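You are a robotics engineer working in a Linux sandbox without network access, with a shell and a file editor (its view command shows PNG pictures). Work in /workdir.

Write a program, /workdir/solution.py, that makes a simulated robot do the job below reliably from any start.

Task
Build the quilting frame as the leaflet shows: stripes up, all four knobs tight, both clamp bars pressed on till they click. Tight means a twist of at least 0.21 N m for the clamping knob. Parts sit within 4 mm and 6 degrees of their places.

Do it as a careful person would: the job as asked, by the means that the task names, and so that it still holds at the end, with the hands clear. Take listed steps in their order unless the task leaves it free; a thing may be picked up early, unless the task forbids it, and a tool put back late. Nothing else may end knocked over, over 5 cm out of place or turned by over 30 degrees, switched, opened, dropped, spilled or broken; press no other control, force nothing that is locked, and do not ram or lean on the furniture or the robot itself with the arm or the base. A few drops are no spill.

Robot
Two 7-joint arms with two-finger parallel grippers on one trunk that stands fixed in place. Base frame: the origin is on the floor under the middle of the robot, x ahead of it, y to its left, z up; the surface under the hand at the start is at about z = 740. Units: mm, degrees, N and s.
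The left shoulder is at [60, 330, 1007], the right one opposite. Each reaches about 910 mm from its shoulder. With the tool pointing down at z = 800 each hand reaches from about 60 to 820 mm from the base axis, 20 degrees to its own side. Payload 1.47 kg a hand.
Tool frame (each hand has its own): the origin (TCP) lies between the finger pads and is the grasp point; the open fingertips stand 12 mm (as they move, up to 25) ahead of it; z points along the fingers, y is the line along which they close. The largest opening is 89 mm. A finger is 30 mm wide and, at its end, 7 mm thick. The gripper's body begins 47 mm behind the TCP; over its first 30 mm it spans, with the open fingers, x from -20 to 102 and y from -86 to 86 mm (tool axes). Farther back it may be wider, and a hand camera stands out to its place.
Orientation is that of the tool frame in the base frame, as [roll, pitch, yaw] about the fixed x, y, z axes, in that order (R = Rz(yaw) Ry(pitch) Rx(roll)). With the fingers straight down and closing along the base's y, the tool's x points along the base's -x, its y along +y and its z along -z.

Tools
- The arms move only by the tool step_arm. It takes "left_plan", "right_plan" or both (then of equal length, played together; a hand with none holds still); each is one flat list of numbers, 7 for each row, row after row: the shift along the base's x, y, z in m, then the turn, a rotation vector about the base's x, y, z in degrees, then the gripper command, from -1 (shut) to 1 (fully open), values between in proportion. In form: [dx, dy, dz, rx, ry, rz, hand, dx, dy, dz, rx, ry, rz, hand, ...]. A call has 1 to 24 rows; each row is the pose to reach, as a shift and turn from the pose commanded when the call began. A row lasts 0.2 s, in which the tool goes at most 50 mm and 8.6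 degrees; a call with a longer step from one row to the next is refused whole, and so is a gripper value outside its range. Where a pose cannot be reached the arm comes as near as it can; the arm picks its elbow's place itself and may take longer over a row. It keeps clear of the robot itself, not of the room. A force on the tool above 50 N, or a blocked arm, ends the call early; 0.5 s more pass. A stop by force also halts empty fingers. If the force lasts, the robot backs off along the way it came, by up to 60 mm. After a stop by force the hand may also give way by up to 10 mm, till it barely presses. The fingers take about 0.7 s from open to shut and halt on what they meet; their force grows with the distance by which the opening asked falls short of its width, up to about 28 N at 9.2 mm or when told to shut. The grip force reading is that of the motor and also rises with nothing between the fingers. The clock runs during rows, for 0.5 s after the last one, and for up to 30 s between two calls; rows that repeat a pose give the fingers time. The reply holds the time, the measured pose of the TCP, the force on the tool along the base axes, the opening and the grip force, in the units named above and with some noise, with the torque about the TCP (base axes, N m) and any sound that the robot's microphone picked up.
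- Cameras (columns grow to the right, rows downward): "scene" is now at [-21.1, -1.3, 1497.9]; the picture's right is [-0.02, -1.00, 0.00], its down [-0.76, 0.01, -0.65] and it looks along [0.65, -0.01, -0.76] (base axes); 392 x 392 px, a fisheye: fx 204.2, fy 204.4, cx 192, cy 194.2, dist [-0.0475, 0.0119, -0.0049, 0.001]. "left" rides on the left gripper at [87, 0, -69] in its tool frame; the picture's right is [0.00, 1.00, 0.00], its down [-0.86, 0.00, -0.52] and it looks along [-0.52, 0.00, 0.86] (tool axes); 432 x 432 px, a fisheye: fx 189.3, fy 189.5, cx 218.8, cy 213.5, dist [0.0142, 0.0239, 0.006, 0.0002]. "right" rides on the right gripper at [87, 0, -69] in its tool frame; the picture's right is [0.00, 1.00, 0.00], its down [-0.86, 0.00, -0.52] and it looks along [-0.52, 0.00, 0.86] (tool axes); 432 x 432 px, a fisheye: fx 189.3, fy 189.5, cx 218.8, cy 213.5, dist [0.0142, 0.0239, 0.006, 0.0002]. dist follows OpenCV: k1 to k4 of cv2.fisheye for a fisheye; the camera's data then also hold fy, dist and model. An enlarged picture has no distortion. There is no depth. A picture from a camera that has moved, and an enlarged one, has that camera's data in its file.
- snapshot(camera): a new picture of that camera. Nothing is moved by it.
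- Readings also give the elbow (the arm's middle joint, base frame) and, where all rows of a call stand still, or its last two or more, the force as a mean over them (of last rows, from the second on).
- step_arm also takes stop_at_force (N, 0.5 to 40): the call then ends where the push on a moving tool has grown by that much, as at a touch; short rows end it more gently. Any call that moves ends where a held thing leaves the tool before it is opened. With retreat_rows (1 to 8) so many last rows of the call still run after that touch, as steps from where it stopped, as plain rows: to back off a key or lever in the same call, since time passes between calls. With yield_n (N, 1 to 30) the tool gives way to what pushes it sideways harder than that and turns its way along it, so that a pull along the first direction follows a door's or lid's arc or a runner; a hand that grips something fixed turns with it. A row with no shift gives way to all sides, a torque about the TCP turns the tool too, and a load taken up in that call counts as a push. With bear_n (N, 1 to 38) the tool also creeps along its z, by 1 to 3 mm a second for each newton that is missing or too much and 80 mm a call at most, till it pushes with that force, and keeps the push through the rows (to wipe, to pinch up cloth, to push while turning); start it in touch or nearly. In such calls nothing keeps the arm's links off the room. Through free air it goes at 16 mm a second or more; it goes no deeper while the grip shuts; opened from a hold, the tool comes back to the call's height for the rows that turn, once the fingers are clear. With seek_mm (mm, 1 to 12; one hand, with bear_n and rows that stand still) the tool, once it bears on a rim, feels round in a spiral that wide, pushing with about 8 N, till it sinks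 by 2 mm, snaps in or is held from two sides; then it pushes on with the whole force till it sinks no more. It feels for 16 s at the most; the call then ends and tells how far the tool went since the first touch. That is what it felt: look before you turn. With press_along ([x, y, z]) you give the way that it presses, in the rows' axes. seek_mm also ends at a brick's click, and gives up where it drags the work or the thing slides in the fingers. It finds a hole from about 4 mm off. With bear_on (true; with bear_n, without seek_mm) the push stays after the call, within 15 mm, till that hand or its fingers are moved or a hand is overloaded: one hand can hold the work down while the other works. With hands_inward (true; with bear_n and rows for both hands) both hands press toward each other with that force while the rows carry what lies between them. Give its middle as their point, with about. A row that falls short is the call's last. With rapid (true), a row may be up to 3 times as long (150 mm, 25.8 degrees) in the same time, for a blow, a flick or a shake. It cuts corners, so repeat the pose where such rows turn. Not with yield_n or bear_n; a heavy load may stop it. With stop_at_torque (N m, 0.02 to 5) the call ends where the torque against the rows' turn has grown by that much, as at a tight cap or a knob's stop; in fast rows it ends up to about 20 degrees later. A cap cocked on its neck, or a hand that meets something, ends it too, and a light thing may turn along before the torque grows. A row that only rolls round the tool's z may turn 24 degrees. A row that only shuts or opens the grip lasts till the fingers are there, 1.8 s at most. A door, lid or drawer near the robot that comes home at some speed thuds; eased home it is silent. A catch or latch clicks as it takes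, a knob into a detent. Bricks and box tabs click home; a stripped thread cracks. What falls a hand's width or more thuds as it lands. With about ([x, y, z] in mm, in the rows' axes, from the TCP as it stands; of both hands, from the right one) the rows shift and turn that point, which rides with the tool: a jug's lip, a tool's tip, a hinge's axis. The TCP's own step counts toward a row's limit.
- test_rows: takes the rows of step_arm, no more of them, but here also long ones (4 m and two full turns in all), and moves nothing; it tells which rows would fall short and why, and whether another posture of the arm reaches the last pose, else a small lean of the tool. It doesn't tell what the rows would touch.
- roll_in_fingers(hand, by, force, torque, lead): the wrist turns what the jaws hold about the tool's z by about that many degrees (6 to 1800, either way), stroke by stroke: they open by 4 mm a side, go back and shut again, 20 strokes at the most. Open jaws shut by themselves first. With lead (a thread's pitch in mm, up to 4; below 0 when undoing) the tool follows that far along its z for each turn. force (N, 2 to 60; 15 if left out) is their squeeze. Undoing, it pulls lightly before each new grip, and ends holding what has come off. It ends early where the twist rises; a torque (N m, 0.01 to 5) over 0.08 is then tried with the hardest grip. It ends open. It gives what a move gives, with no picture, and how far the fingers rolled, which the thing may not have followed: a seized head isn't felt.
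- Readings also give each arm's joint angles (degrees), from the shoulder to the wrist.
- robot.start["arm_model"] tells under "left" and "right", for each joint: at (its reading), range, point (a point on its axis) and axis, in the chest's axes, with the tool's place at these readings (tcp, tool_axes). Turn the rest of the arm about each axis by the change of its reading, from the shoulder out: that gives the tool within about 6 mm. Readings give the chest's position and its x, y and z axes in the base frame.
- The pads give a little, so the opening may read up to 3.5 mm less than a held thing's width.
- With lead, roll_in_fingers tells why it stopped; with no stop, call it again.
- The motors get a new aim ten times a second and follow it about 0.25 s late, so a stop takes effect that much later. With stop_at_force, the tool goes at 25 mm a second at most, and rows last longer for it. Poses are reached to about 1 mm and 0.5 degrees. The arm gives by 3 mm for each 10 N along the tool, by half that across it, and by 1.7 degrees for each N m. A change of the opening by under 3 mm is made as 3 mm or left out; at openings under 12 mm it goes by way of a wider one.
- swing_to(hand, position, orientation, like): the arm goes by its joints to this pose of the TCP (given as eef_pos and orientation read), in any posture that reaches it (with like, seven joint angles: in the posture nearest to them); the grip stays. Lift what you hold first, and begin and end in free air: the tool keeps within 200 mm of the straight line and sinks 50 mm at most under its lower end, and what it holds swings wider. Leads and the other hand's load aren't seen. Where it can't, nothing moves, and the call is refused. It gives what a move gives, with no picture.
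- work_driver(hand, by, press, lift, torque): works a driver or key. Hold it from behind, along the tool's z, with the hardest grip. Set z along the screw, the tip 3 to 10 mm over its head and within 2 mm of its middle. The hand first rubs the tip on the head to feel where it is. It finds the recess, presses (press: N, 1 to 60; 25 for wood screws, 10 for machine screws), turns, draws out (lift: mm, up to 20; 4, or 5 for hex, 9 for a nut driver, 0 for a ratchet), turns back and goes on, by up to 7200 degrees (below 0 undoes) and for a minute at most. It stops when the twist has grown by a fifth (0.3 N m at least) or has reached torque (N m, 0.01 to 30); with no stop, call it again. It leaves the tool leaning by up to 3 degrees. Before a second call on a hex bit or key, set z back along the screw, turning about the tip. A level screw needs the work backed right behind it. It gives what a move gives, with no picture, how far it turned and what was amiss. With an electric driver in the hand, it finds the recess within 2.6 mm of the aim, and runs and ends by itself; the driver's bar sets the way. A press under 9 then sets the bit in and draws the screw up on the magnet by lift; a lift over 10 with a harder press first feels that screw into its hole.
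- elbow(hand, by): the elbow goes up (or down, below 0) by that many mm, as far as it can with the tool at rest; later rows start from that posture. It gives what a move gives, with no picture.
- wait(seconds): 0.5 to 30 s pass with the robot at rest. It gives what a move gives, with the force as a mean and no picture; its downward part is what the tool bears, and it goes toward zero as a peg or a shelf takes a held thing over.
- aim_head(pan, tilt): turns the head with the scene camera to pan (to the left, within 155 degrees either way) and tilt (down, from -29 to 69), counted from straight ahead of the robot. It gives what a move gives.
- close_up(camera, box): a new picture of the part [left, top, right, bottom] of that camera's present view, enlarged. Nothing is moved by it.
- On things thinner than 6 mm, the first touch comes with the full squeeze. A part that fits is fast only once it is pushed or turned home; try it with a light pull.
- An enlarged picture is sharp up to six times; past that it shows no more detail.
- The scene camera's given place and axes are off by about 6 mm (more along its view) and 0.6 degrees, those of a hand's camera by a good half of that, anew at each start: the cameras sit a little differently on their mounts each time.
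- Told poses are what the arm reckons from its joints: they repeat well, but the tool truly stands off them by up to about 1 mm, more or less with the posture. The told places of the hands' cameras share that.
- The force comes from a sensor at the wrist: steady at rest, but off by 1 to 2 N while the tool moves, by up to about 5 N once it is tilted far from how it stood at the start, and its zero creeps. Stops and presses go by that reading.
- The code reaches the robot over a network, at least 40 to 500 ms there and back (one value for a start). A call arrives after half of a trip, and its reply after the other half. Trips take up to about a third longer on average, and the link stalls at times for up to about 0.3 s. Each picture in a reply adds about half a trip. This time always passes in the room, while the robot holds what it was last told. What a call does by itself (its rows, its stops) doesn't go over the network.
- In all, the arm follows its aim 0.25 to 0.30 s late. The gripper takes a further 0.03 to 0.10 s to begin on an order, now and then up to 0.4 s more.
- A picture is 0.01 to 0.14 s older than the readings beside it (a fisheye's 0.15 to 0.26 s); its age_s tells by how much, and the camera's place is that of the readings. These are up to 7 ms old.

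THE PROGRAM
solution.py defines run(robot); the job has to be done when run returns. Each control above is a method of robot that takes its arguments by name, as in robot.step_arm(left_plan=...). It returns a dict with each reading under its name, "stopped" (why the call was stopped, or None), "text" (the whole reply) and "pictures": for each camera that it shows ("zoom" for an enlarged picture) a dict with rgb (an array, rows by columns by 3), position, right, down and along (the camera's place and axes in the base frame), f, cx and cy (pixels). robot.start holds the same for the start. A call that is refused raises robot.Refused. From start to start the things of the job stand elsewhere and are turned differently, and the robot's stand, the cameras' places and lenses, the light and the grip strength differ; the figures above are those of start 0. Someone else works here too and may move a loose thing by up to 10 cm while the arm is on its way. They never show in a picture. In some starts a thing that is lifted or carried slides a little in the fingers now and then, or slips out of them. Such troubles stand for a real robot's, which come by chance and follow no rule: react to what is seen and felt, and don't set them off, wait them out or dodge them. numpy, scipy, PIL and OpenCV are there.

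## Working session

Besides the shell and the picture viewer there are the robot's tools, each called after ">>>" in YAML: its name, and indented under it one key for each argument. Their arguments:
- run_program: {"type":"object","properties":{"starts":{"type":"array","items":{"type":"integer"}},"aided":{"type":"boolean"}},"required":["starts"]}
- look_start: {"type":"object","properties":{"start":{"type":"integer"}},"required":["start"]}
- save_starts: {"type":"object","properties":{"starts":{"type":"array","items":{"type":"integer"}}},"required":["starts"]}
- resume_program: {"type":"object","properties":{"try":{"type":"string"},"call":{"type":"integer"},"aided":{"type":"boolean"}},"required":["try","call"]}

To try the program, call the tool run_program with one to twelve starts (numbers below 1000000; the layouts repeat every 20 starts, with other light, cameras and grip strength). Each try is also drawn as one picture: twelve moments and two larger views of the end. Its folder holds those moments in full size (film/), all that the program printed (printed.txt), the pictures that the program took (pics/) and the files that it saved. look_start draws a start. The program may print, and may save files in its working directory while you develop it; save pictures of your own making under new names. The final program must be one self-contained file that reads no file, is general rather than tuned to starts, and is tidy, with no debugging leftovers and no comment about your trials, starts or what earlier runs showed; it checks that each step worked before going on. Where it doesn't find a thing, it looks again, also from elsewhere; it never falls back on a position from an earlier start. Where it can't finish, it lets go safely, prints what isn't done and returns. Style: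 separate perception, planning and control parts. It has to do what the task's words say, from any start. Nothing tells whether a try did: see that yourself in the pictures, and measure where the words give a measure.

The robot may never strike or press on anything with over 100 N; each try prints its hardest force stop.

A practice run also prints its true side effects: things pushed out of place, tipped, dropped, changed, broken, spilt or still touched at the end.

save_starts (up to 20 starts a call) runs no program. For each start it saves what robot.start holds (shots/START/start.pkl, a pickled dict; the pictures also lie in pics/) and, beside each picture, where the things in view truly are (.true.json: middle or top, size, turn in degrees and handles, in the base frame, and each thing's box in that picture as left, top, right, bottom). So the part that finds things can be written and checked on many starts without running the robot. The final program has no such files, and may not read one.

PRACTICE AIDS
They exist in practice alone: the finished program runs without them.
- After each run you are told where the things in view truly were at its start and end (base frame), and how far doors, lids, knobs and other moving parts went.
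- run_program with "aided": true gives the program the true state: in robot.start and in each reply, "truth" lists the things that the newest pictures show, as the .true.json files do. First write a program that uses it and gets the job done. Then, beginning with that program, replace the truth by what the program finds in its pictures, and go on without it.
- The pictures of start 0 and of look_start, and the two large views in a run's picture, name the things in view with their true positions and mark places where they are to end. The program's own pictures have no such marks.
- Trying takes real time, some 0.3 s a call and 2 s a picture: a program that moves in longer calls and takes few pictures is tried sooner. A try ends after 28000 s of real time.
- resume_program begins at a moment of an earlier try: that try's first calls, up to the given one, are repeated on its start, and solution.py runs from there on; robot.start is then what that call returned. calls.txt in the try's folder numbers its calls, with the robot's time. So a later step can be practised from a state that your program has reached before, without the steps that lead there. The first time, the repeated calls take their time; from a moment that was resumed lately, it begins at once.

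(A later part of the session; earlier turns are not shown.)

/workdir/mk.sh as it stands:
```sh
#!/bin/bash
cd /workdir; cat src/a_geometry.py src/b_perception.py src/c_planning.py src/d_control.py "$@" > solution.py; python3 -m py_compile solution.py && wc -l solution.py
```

>>> run_program:
  starts: [310,311,312,313,314,315,316,317,318,319]

```text
start 310: the program ran to its end; ended at 1201 s after 835 calls; force stops 0; side effects: none; picture: runs/034_start310/film.png
truly, at the start (base frame, mm): frame base middle [563.0, -45.0, 759.0], turned -90.0 degrees; frame leg middle [622.0, 146.0, 802.0], turned -90.0 degrees; frame leg middle [624.0, -234.0, 802.0], turned -90.0 degrees; frame leg middle [547.0, 145.0, 802.0], turned -90.0 degrees; frame leg middle [549.0, -235.0, 802.0], turned -90.0 degrees; short rail middle [557.0, 205.0, 754.0], turned 0.0 degrees; striped long rail middle [590.0, 259.0, 754.0], turned 2.0 degrees; short rail middle [546.0, -297.0, 754.0], turned -177.0 degrees; striped long rail middle [520.0, -355.0, 754.0], turned 0.0 degrees; clamping knob middle [375.0, -70.0, 756.0], turned 31.0 degrees; clamping knob middle [386.0, -305.0, 756.0], turned 111.0 degrees; clamping knob middle [446.0, -220.0, 756.0], turned -21.0 degrees; clamping knob middle [364.0, 39.0, 756.0], turned 60.0 degrees; clamp bar middle [524.0, 312.0, 764.0], turned 177.0 degrees; clamp bar middle [445.0, -436.0, 762.0], turned 13.0 degrees; red project board middle [518.0, -45.0, 744.0], turned -90.0 degrees
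truly, at the end (base frame, mm): frame base middle [564.0, -44.0, 759.0], turned -90.0 degrees; frame leg middle [635.0, 71.0, 808.0], turned -91.0 degrees; frame leg middle [636.0, -159.0, 808.0], turned -91.0 degrees; frame leg middle [491.0, 70.0, 808.0], turned -91.0 degrees; frame leg middle [492.0, -160.0, 808.0], turned -91.0 degrees; short rail middle [563.0, 71.0, 835.0], turned 0.0 degrees; striped long rail middle [635.0, -44.0, 847.0], turned -90.0 degrees; short rail middle [564.0, -160.0, 835.0], turned -180.0 degrees; striped long rail middle [492.0, -44.0, 847.0], turned 90.0 degrees; clamping knob middle [635.0, 71.0, 861.0], turned 166.0 degrees; clamping knob middle [492.0, -160.0, 861.0], turned -96.0 degrees; clamping knob middle [636.0, -159.0, 861.0], turned -140.0 degrees; clamping knob middle [491.0, 70.0, 861.0], turned -178.0 degrees; clamp bar middle [635.0, -44.0, 855.0], turned 90.0 degrees; clamp bar middle [492.0, -44.0, 855.0], turned 90.0 degrees; bar rest middle [535.0, 330.0, 755.0], turned -90.0 degrees
The quilting frame is built.

start 311: the program ran to its end; ended at 1290 s after 810 calls; force stops 0; side effects: none; picture: runs/034_start311/film.png
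truly, at the start (base frame, mm): frame base middle [415.0, -82.0, 759.0], turned -88.0 degrees; frame leg middle [468.0, 110.0, 802.0], turned -88.0 degrees; frame leg middle [482.0, -270.0, 802.0], turned -88.0 degrees; frame leg middle [393.0, 107.0, 802.0], turned -88.0 degrees; frame leg middle [407.0, -273.0, 802.0], turned -88.0 degrees; short rail middle [401.0, 167.0, 754.0], turned 2.0 degrees; striped long rail middle [358.0, 226.0, 754.0], turned 2.0 degrees; short rail middle [419.0, -332.0, 754.0], turned 2.0 degrees; striped long rail middle [382.0, -394.0, 754.0], turned 2.0 degrees; clamping knob middle [275.0, -2.0, 756.0], turned -70.0 degrees; clamping knob middle [241.0, 121.0, 756.0], turned -42.0 degrees; clamping knob middle [217.0, -128.0, 756.0], turned 33.0 degrees; clamping knob middle [240.0, -208.0, 756.0], turned 142.0 degrees; clamp bar middle [483.0, 297.0, 758.0], turned -11.0 degrees; clamp bar middle [463.0, -494.0, 756.0], turned 134.0 degrees; bar rest middle [376.0, 292.0, 755.0], turned -88.0 degrees
truly, at the end (base frame, mm): frame base middle [416.0, -82.0, 759.0], turned -88.0 degrees; frame leg middle [484.0, 35.0, 808.0], turned -89.0 degrees; frame leg middle [493.0, -194.0, 808.0], turned -89.0 degrees; frame leg middle [340.0, 30.0, 808.0], turned -179.0 degrees; frame leg middle [349.0, -200.0, 808.0], turned -89.0 degrees; short rail middle [413.0, 32.0, 835.0], turned 2.0 degrees; striped long rail middle [488.0, -80.0, 847.0], turned -88.0 degrees; short rail middle [420.0, -197.0, 835.0], turned 3.0 degrees; striped long rail middle [344.0, -86.0, 847.0], turned 92.0 degrees; clamping knob middle [484.0, 35.0, 861.0], turned 169.0 degrees; clamping knob middle [340.0, 30.0, 861.0], turned 59.0 degrees; clamping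 knob middle [349.0, -200.0, 861.0], turned 167.0 degrees; clamping knob middle [493.0, -194.0, 861.0], turned -130.0 degrees; clamp bar middle [488.0, -80.0, 855.0], turned -88.0 degrees; clamp bar middle [344.0, -86.0, 855.0], turned -88.0 degrees; bar rest middle [404.0, -458.0, 755.0], turned -88.0 degrees
The quilting frame is built.

start 312: the program ran to its end; ended at 1581 s after 975 calls; force stops 0; side effects: none; picture: runs/034_start312/film.png
truly, at the start (base frame, mm): frame base middle [505.0, -18.0, 759.0], turned -89.0 degrees; frame leg middle [563.0, 172.0, 802.0], turned -89.0 degrees; frame leg middle [567.0, -208.0, 802.0], turned -89.0 degrees; frame leg middle [488.0, 171.0, 802.0], turned -89.0 degrees; frame leg middle [492.0, -209.0, 802.0], turned -89.0 degrees; short rail middle [497.0, 232.0, 754.0], turned 1.0 degrees; striped long rail middle [457.0, 291.0, 754.0], turned 1.0 degrees; short rail middle [502.0, -268.0, 754.0], turned 1.0 degrees; striped long rail middle [463.0, -329.0, 754.0], turned 1.0 degrees; clamping knob middle [350.0, 146.0, 756.0], turned -110.0 degrees; clamping knob middle [327.0, -114.0, 756.0], turned -21.0 degrees; clamping knob middle [369.0, 197.0, 756.0], turned 167.0 degrees; clamping knob middle [319.0, -285.0, 756.0], turned 178.0 degrees; clamp bar middle [422.0, 360.0, 764.0], turned -18.0 degrees; clamp bar middle [553.0, -392.0, 764.0], turned -13.0 degrees; red project board middle [460.0, -19.0, 744.0], turned -89.0 degrees
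truly, at the end (base frame, mm): frame base middle [506.0, -18.0, 759.0], turned -89.0 degrees; frame leg middle [577.0, 98.0, 808.0], turned -91.0 degrees; frame leg middle [436.0, -134.0, 808.0], turned 0.0 degrees; frame leg middle [433.0, 96.0, 808.0], turned -90.0 degrees; frame leg middle [580.0, -132.0, 808.0], turned -1.0 degrees; short rail middle [504.0, 96.0, 835.0], turned 1.0 degrees; striped long rail middle [435.0, -19.0, 847.0], turned -89.0 degrees; short rail middle [507.0, -134.0, 835.0], turned 1.0 degrees; striped long rail middle [577.0, -17.0, 847.0], turned 91.0 degrees; clamping knob middle [433.0, 96.0, 861.0], turned 52.0 degrees; clamping knob middle [436.0, -134.0, 861.0], turned 84.0 degrees; clamping knob middle [577.0, 98.0, 861.0], turned -77.0 degrees; clamping knob middle [580.0, -132.0, 861.0], turned -57.0 degrees; clamp bar middle [435.0, -19.0, 855.0], turned -89.0 degrees; clamp bar middle [577.0, -17.0, 855.0], turned 91.0 degrees; bar rest middle [476.0, 356.0, 755.0], turned -89.0 degrees
Setback: the leg has left the fingers.
Setback: it found no way there; nothing moved.
Setback: a leg is not where it was.
The quilting frame is built.

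start 313: the program ran to its end; ended at 1567 s after 868 calls; force stops 0; side effects: none; picture: runs/034_start313/film.png
truly, at the start (base frame, mm): frame base middle [423.0, -163.0, 759.0], turned -89.0 degrees; frame leg middle [480.0, 28.0, 802.0], turned -89.0 degrees; frame leg middle [486.0, -352.0, 802.0], turned -89.0 degrees; frame leg middle [405.0, 27.0, 802.0], turned -89.0 degrees; frame leg middle [411.0, -353.0, 802.0], turned -89.0 degrees; short rail middle [456.0, 95.0, 754.0], turned -5.0 degrees; striped long rail middle [262.0, 183.0, 754.0], turned 91.0 degrees; short rail middle [315.0, -415.0, 754.0], turned -5.0 degrees; striped long rail middle [383.0, -473.0, 754.0], turned 1.0 degrees; clamping knob middle [299.0, -208.0, 756.0], turned -7.0 degrees; clamping knob middle [211.0, -21.0, 753.0], turned -93.0 degrees; clamping knob middle [214.0, -274.0, 753.0], turned -87.0 degrees; clamping knob middle [266.0, -131.0, 756.0], turned 86.0 degrees; clamp bar middle [500.0, 225.0, 758.0], turned -174.0 degrees; clamp bar middle [478.0, -577.0, 754.0], turned -135.0 degrees; bar rest middle [392.0, 212.0, 755.0], turned -89.0 degrees
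truly, at the end (base frame, mm): frame base middle [423.0, -162.0, 759.0], turned -89.0 degrees; frame leg middle [493.0, -46.0, 808.0], turned -91.0 degrees; frame leg middle [496.0, -276.0, 808.0], turned -91.0 degrees; frame leg middle [349.0, -48.0, 808.0], turned -179.0 degrees; frame leg middle [352.0, -278.0, 808.0], turned -91.0 degrees; short rail middle [421.0, -47.0, 835.0], turned 1.0 degrees; striped long rail middle [351.0, -163.0, 847.0], turned 91.0 degrees; short rail middle [425.0, -277.0, 835.0], turned 1.0 degrees; striped long rail middle [495.0, -161.0, 847.0], turned 91.0 degrees; clamping knob middle [496.0, -276.0, 861.0], turned 42.0 degrees; clamping knob middle [349.0, -48.0, 861.0], turned 74.0 degrees; clamping knob middle [352.0, -278.0, 861.0], turned 67.0 degrees; clamping knob middle [493.0, -46.0, 861.0], turned -19.0 degrees; clamp bar middle [351.0, -163.0, 855.0], turned 91.0 degrees; clamp bar middle [495.0, -161.0, 855.0], turned -89.0 degrees; bar rest middle [404.0, -538.0, 755.0], turned -89.0 degrees
The quilting frame is built.

start 314: the program ran to its end; ended at 1427 s after 862 calls; force stops 0; side effects: none; picture: runs/034_start314/film.png
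truly, at the start (base frame, mm): frame base middle [418.0, -52.0, 759.0], turned -90.0 degrees; frame leg middle [478.0, 138.0, 802.0], turned -90.0 degrees; frame leg middle [478.0, -242.0, 802.0], turned -90.0 degrees; frame leg middle [403.0, 138.0, 802.0], turned -90.0 degrees; frame leg middle [403.0, -242.0, 802.0], turned -90.0 degrees; short rail middle [413.0, 198.0, 754.0], turned 0.0 degrees; striped long rail middle [373.0, 258.0, 754.0], turned 0.0 degrees; short rail middle [413.0, -302.0, 754.0], turned 0.0 degrees; striped long rail middle [374.0, -362.0, 754.0], turned 0.0 degrees; clamping knob middle [243.0, -24.0, 756.0], turned -166.0 degrees; clamping knob middle [233.0, 200.0, 756.0], turned -102.0 degrees; clamping knob middle [254.0, 60.0, 756.0], turned 137.0 degrees; clamping knob middle [249.0, -219.0, 756.0], turned -45.0 degrees; clamp bar middle [452.0, 368.0, 756.0], turned 81.0 degrees; clamp bar middle [373.0, -452.0, 757.0], turned -38.0 degrees; red project board middle [373.0, -52.0, 744.0], turned -90.0 degrees
truly, at the end (base frame, mm): frame base middle [420.0, -52.0, 759.0], turned -90.0 degrees; frame leg middle [492.0, 63.0, 808.0], turned -92.0 degrees; frame leg middle [492.0, -167.0, 808.0], turned -91.0 degrees; frame leg middle [348.0, 63.0, 809.0], turned -90.0 degrees; frame leg middle [347.0, -167.0, 809.0], turned -91.0 degrees; short rail middle [419.0, 63.0, 835.0], turned 0.0 degrees; striped long rail middle [348.0, -52.0, 847.0], turned -90.0 degrees; short rail middle [420.0, -167.0, 835.0], turned 0.0 degrees; striped long rail middle [492.0, -52.0, 847.0], turned 90.0 degrees; clamping knob middle [492.0, -167.0, 861.0], turned -81.0 degrees; clamping knob middle [492.0, 63.0, 861.0], turned -19.0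 degrees; clamping knob middle [348.0, 63.0, 862.0], turned -20.0 degrees; clamping knob middle [348.0, -167.0, 862.0], turned 50.0 degrees; clamp bar middle [492.0, -52.0, 855.0], turned -90.0 degrees; clamp bar middle [348.0, -52.0, 856.0], turned 90.0 degrees; bar rest middle [392.0, -427.0, 755.0], turned -90.0 degrees
Setback: the short rail has left the fingers.
Setback: a long rail is not where it was.
The quilting frame is built.

start 315: the program ran to its end; ended at 1255 s after 821 calls; force stops 0; side effects: none; picture: runs/034_start315/film.png
truly, at the start (base frame, mm): frame base middle [564.0, -71.0, 759.0], turned -89.0 degrees; frame leg middle [621.0, 120.0, 802.0], turned -89.0 degrees; frame leg middle [627.0, -260.0, 802.0], turned -89.0 degrees; frame leg middle [546.0, 118.0, 802.0], turned -89.0 degrees; frame leg middle [552.0, -261.0, 802.0], turned -89.0 degrees; short rail middle [555.0, 179.0, 754.0], turned 1.0 degrees; striped long rail middle [590.0, 229.0, 754.0], turned 177.0 degrees; short rail middle [563.0, -321.0, 754.0], turned 1.0 degrees; striped long rail middle [524.0, -382.0, 754.0], turned 1.0 degrees; clamping knob middle [411.0, 96.0, 756.0], turned 177.0 degrees; clamping knob middle [390.0, 150.0, 756.0], turned -49.0 degrees; clamping knob middle [412.0, -306.0, 756.0], turned 90.0 degrees; clamping knob middle [435.0, -163.0, 756.0], turned 93.0 degrees; clamp bar middle [614.0, 346.0, 757.0], turned -15.0 degrees; clamp bar middle [565.0, -480.0, 757.0], turned -147.0 degrees; bar rest middle [533.0, 303.0, 755.0], turned -89.0 degrees
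truly, at the end (base frame, mm): frame base middle [565.0, -71.0, 759.0], turned -89.0 degrees; frame leg middle [636.0, 45.0, 808.0], turned -91.0 degrees; frame leg middle [638.0, -185.0, 808.0], turned -91.0 degrees; frame leg middle [492.0, 43.0, 808.0], turned -90.0 degrees; frame leg middle [494.0, -187.0, 808.0], turned -91.0 degrees; short rail middle [564.0, 44.0, 835.0], turned 1.0 degrees; striped long rail middle [493.0, -72.0, 847.0], turned 90.0 degrees; short rail middle [566.0, -187.0, 835.0], turned 1.0 degrees; striped long rail middle [637.0, -70.0, 847.0], turned 91.0 degrees; clamping knob middle [492.0, 43.0, 861.0], turned -102.0 degrees; clamping knob middle [636.0, 45.0, 861.0], turned 75.0 degrees; clamping knob middle [638.0, -185.0, 861.0], turned -133.0 degrees; clamping knob middle [494.0, -187.0, 861.0], turned 67.0 degrees; clamp bar middle [493.0, -72.0, 855.0], turned 90.0 degrees; clamp bar middle [637.0, -70.0, 855.0], turned -89.0 degrees; bar rest middle [533.0, 303.0, 755.0], turned -89.0 degrees
The quilting frame is built.

start 316: the program ran to its end; ended at 1374 s after 848 calls; force stops 0; side effects: none; picture: runs/034_start316/film.png
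truly, at the start (base frame, mm): frame base middle [558.0, -169.0, 759.0], turned -88.0 degrees; frame leg middle [612.0, 23.0, 802.0], turned -88.0 degrees; frame leg middle [624.0, -357.0, 802.0], turned -88.0 degrees; frame leg middle [537.0, 20.0, 802.0], turned -88.0 degrees; frame leg middle [550.0, -360.0, 802.0], turned -88.0 degrees; short rail middle [545.0, 81.0, 754.0], turned 2.0 degrees; striped long rail middle [503.0, 139.0, 754.0], turned 2.0 degrees; short rail middle [561.0, -419.0, 754.0], turned 2.0 degrees; striped long rail middle [523.0, -480.0, 754.0], turned 2.0 degrees; clamping knob middle [495.0, 31.0, 756.0], turned -61.0 degrees; clamping knob middle [367.0, -203.0, 756.0], turned -92.0 degrees; clamping knob middle [485.0, -375.0, 756.0], turned -92.0 degrees; clamping knob middle [372.0, -112.0, 756.0], turned 103.0 degrees; clamp bar middle [553.0, 257.0, 750.0], turned -174.0 degrees; clamp bar middle [546.0, -545.0, 764.0], turned 2.0 degrees; red project board middle [513.0, -171.0, 744.0], turned -88.0 degrees
truly, at the end (base frame, mm): frame base middle [560.0, -169.0, 759.0], turned -88.0 degrees; frame leg middle [628.0, -51.0, 808.0], turned -89.0 degrees; frame leg middle [636.0, -281.0, 808.0], turned -90.0 degrees; frame leg middle [484.0, -56.0, 808.0], turned -89.0 degrees; frame leg middle [492.0, -286.0, 808.0], turned -89.0 degrees; short rail middle [556.0, -54.0, 835.0], turned 2.0 degrees; striped long rail middle [488.0, -172.0, 847.0], turned 92.0 degrees; short rail middle [564.0, -284.0, 835.0], turned 2.0 degrees; striped long rail middle [632.0, -167.0, 847.0], turned 92.0 degrees; clamping knob middle [628.0, -51.0, 861.0], turned 39.0 degrees; clamping knob middle [492.0, -286.0, 861.0], turned 5.0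 degrees; clamping knob middle [636.0, -281.0, 861.0], turned 84.0 degrees; clamping knob middle [484.0, -56.0, 861.0], turned -170.0 degrees; clamp bar middle [632.0, -167.0, 855.0], turned 92.0 degrees; clamp bar middle [488.0, -172.0, 855.0], turned 92.0 degrees; bar rest middle [546.0, -545.0, 755.0], turned -88.0 degrees
The quilting frame is built.

start 317: the program ran to its end; ended at 1273 s after 769 calls; force stops 0; side effects: none; picture: runs/034_start317/film.png
truly, at the start (base frame, mm): frame base middle [563.0, -80.0, 759.0], turned -91.0 degrees; frame leg middle [625.0, 110.0, 802.0], turned -91.0 degrees; frame leg middle [621.0, -270.0, 802.0], turned -91.0 degrees; frame leg middle [550.0, 110.0, 802.0], turned -91.0 degrees; frame leg middle [546.0, -270.0, 802.0], turned -91.0 degrees; short rail middle [500.0, 171.0, 754.0], turned -6.0 degrees; striped long rail middle [521.0, 231.0, 754.0], turned -1.0 degrees; short rail middle [555.0, -330.0, 754.0], turned -1.0 degrees; striped long rail middle [603.0, -511.0, 746.0], turned 2.0 degrees; clamping knob middle [407.0, -274.0, 756.0], turned 56.0 degrees; clamping knob middle [376.0, -157.0, 756.0], turned 83.0 degrees; clamping knob middle [473.0, -270.0, 756.0], turned -172.0 degrees; clamping knob middle [411.0, -334.0, 756.0], turned 27.0 degrees; clamp bar middle [475.0, 348.0, 756.0], turned 127.0 degrees; clamp bar middle [547.0, -396.0, 758.0], turned 10.0 degrees; bar rest middle [534.0, -454.0, 755.0], turned -91.0 degrees
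truly, at the end (base frame, mm): frame base middle [564.0, -79.0, 759.0], turned -91.0 degrees; frame leg middle [637.0, 35.0, 808.0], turned -92.0 degrees; frame leg middle [634.0, -195.0, 808.0], turned -92.0 degrees; frame leg middle [493.0, 36.0, 808.0], turned -92.0 degrees; frame leg middle [490.0, -194.0, 808.0], turned -92.0 degrees; short rail middle [566.0, 36.0, 835.0], turned 0.0 degrees; striped long rail middle [491.0, -79.0, 847.0], turned -91.0 degrees; short rail middle [561.0, -194.0, 835.0], turned -1.0 degrees; striped long rail middle [635.0, -80.0, 847.0], turned 89.0 degrees; clamping knob middle [637.0, 35.0, 861.0], turned -176.0 degrees; clamping knob middle [493.0, 36.0, 861.0], turned -167.0 degrees; clamping knob middle [634.0, -195.0, 861.0], turned 41.0 degrees; clamping knob middle [490.0, -194.0, 861.0], turned 168.0 degrees; clamp bar middle [491.0, -79.0, 855.0], turned 89.0 degrees; clamp bar middle [635.0, -80.0, 855.0], turned 89.0 degrees; bar rest middle [534.0, -454.0, 755.0], turned -91.0 degrees
The quilting frame is built.

start 318: the program ran to its end; ended at 1565 s after 883 calls; force stops 0; side effects: none; picture: runs/034_start318/film.png
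truly, at the start (base frame, mm): frame base middle [468.0, 29.0, 759.0], turned -89.0 degrees; frame leg middle [526.0, 220.0, 802.0], turned -89.0 degrees; frame leg middle [530.0, -160.0, 802.0], turned -89.0 degrees; frame leg middle [451.0, 219.0, 802.0], turned -89.0 degrees; frame leg middle [455.0, -161.0, 802.0], turned -89.0 degrees; short rail middle [410.0, 277.0, 754.0], turned 180.0 degrees; striped long rail middle [531.0, 336.0, 754.0], turned 0.0 degrees; short rail middle [465.0, -221.0, 754.0], turned 1.0 degrees; striped long rail middle [426.0, -281.0, 754.0], turned 1.0 degrees; clamping knob middle [248.0, 106.0, 755.0], turned 84.0 degrees; clamping knob middle [386.0, -158.0, 756.0], turned 103.0 degrees; clamping knob middle [341.0, 177.0, 756.0], turned 105.0 degrees; clamping knob middle [319.0, -169.0, 756.0], turned -90.0 degrees; clamp bar middle [472.0, 449.0, 750.0], turned -177.0 degrees; clamp bar middle [476.0, -337.0, 763.0], turned 165.0 degrees; bar rest middle [439.0, 404.0, 755.0], turned -89.0 degrees
truly, at the end (base frame, mm): frame base middle [469.0, 30.0, 759.0], turned -89.0 degrees; frame leg middle [540.0, 145.0, 808.0], turned -91.0 degrees; frame leg middle [543.0, -85.0, 809.0], turned -90.0 degrees; frame leg middle [396.0, 144.0, 809.0], turned -90.0 degrees; frame leg middle [398.0, -86.0, 809.0], turned -89.0 degrees; short rail middle [468.0, 145.0, 835.0], turned -179.0 degrees; striped long rail middle [541.0, 30.0, 847.0], turned -89.0 degrees; short rail middle [470.0, -86.0, 835.0], turned 1.0 degrees; striped long rail middle [398.0, 29.0, 847.0], turned 91.0 degrees; clamping knob middle [396.0, 144.0, 862.0], turned -63.0 degrees; clamping knob middle [543.0, -85.0, 861.0], turned -23.0 degrees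; clamping knob middle [540.0, 145.0, 861.0], turned 30.0 degrees; clamping knob middle [398.0, -86.0, 862.0], turned 45.0 degrees; clamp bar middle [541.0, 30.0, 855.0], turned 91.0 degrees; clamp bar middle [398.0, 29.0, 856.0], turned -89.0 degrees; bar rest middle [439.0, 404.0, 755.0], turned -89.0 degrees
The quilting frame is built.

start 319: the program ran to its end; ended at 1354 s after 843 calls; force stops 0; side effects: none; picture: runs/034_start319/film.png
truly, at the start (base frame, mm): frame base middle [473.0, -128.0, 759.0], turned -90.0 degrees; frame leg middle [533.0, 62.0, 802.0], turned -90.0 degrees; frame leg middle [533.0, -318.0, 802.0], turned -90.0 degrees; frame leg middle [458.0, 62.0, 802.0], turned -90.0 degrees; frame leg middle [458.0, -318.0, 802.0], turned -90.0 degrees; short rail middle [527.0, 131.0, 754.0], turned -8.0 degrees; striped long rail middle [428.0, 182.0, 754.0], turned 0.0 degrees; short rail middle [468.0, -378.0, 754.0], turned 0.0 degrees; striped long rail middle [428.0, -438.0, 754.0], turned 0.0 degrees; clamping knob middle [265.0, -82.0, 753.0], turned 144.0 degrees; clamping knob middle [326.0, -350.0, 756.0], turned 118.0 degrees; clamping knob middle [264.0, -212.0, 752.0], turned -58.0 degrees; clamping knob middle [341.0, -104.0, 756.0], turned -44.0 degrees; clamp bar middle [522.0, 262.0, 764.0], turned -18.0 degrees; clamp bar middle [388.0, -547.0, 759.0], turned 123.0 degrees; red project board middle [428.0, -128.0, 744.0], turned -90.0 degrees
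truly, at the end (base frame, mm): frame base middle [474.0, -128.0, 759.0], turned -90.0 degrees; frame leg middle [546.0, -13.0, 808.0], turned -91.0 degrees; frame leg middle [546.0, -243.0, 808.0], turned -91.0 degrees; frame leg middle [402.0, -13.0, 808.0], turned 179.0 degrees; frame leg middle [402.0, -243.0, 808.0], turned -91.0 degrees; short rail middle [474.0, -13.0, 835.0], turned 0.0 degrees; striped long rail middle [403.0, -128.0, 847.0], turned -90.0 degrees; short rail middle [474.0, -243.0, 835.0], turned 0.0 degrees; striped long rail middle [546.0, -128.0, 847.0], turned 90.0 degrees; clamping knob middle [402.0, -13.0, 861.0], turned -39.0 degrees; clamping knob middle [402.0, -243.0, 861.0], turned -112.0 degrees; clamping knob middle [546.0, -13.0, 861.0], turned 151.0 degrees; clamping knob middle [546.0, -243.0, 861.0], turned -75.0 degrees; clamp bar middle [403.0, -128.0, 855.0], turned -90.0 degrees; clamp bar middle [546.0, -128.0, 855.0], turned -90.0 degrees; bar rest middle [449.0, -503.0, 755.0], turned -90.0 degrees
The quilting frame is built.
```

```bash
cd /workdir && ls && wc -l solution.py && ls runs | tail -15 && cp solution.py /tmp/sol_before.py && ./mk.sh && cmp solution.py /tmp/sol_before.py && echo same; ls runs/034_start312
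```

```text
__pycache__
brief.sh
dev
m0.png
m1.png
mk.sh
pics
runs
shots
solution.py
src
src_023
src_034
start0
tr.sh
truths.py
2090 solution.py
033_start212
033_start213
033_start214
033_start216
033_start217
034_start310
034_start311
034_start312
034_start313
034_start314
034_start315
034_start316
034_start317
034_start318
034_start319
2090 solution.py
same
calls.txt
film
film.png
pics
printed.txt
solution.py
```

View /workdir/runs/034_start312/film.png

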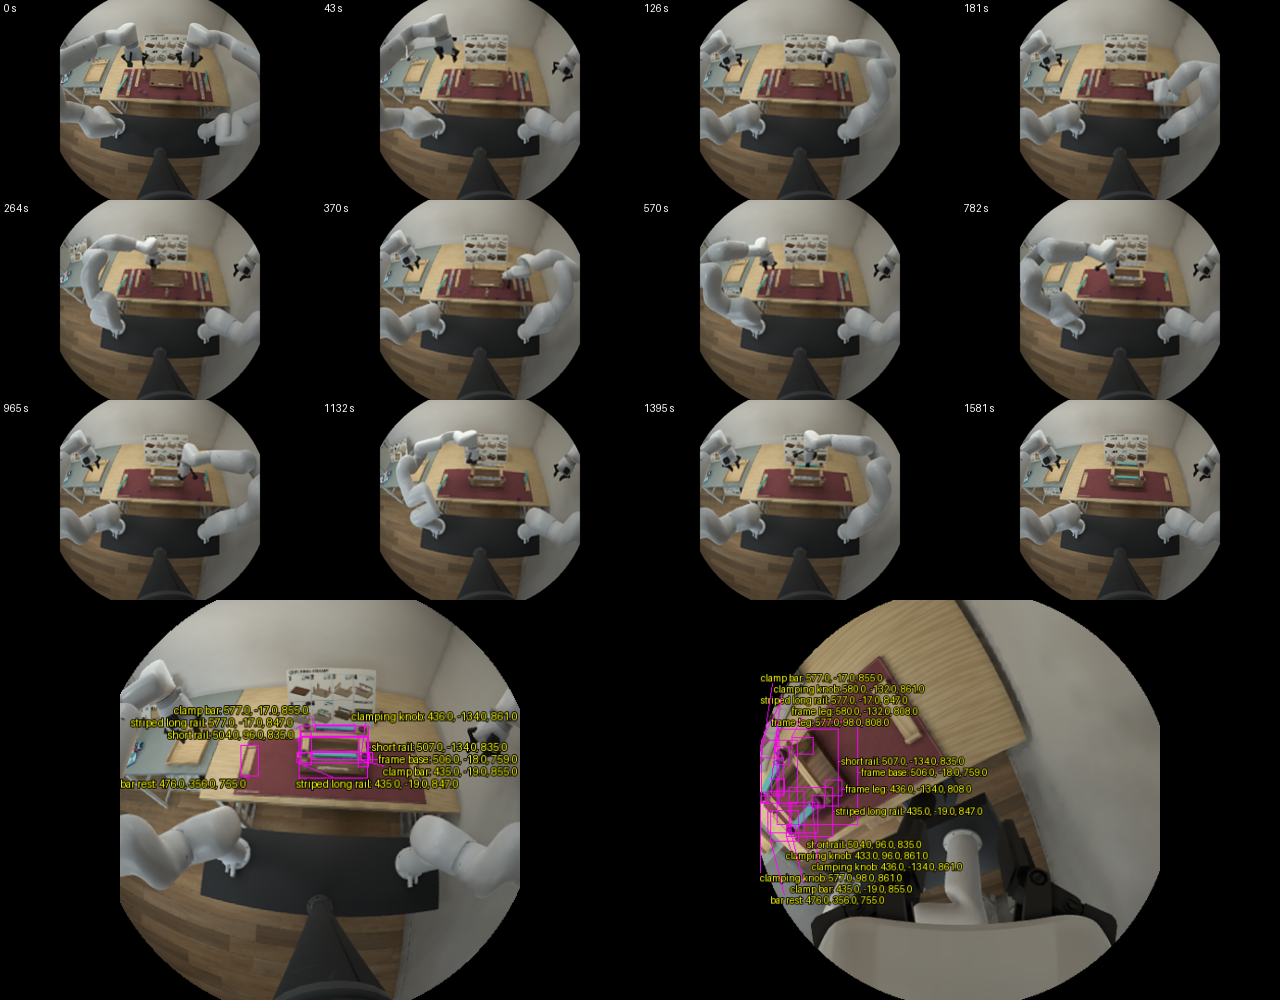

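```bash
cd /workdir && cmp solution.py runs/034_start312/solution.py && echo identical; for d in runs/034_*; do echo "== $d"; cat $d/printed.txt | tail -8; done
```

```text
identical
== runs/034_start310
The quilting frame is built.
== runs/034_start311
The quilting frame is built.
== runs/034_start312
Setback: the leg has left the fingers.
Setback: it found no way there; nothing moved.
Setback: a leg is not where it was.
The quilting frame is built.
== runs/034_start313
The quilting frame is built.
== runs/034_start314
Setback: the short rail has left the fingers.
Setback: a long rail is not where it was.
The quilting frame is built.
== runs/034_start315
The quilting frame is built.
== runs/034_start316
The quilting frame is built.
== runs/034_start317
The quilting frame is built.
== runs/034_start318
The quilting frame is built.
== runs/034_start319
The quilting frame is built.
```

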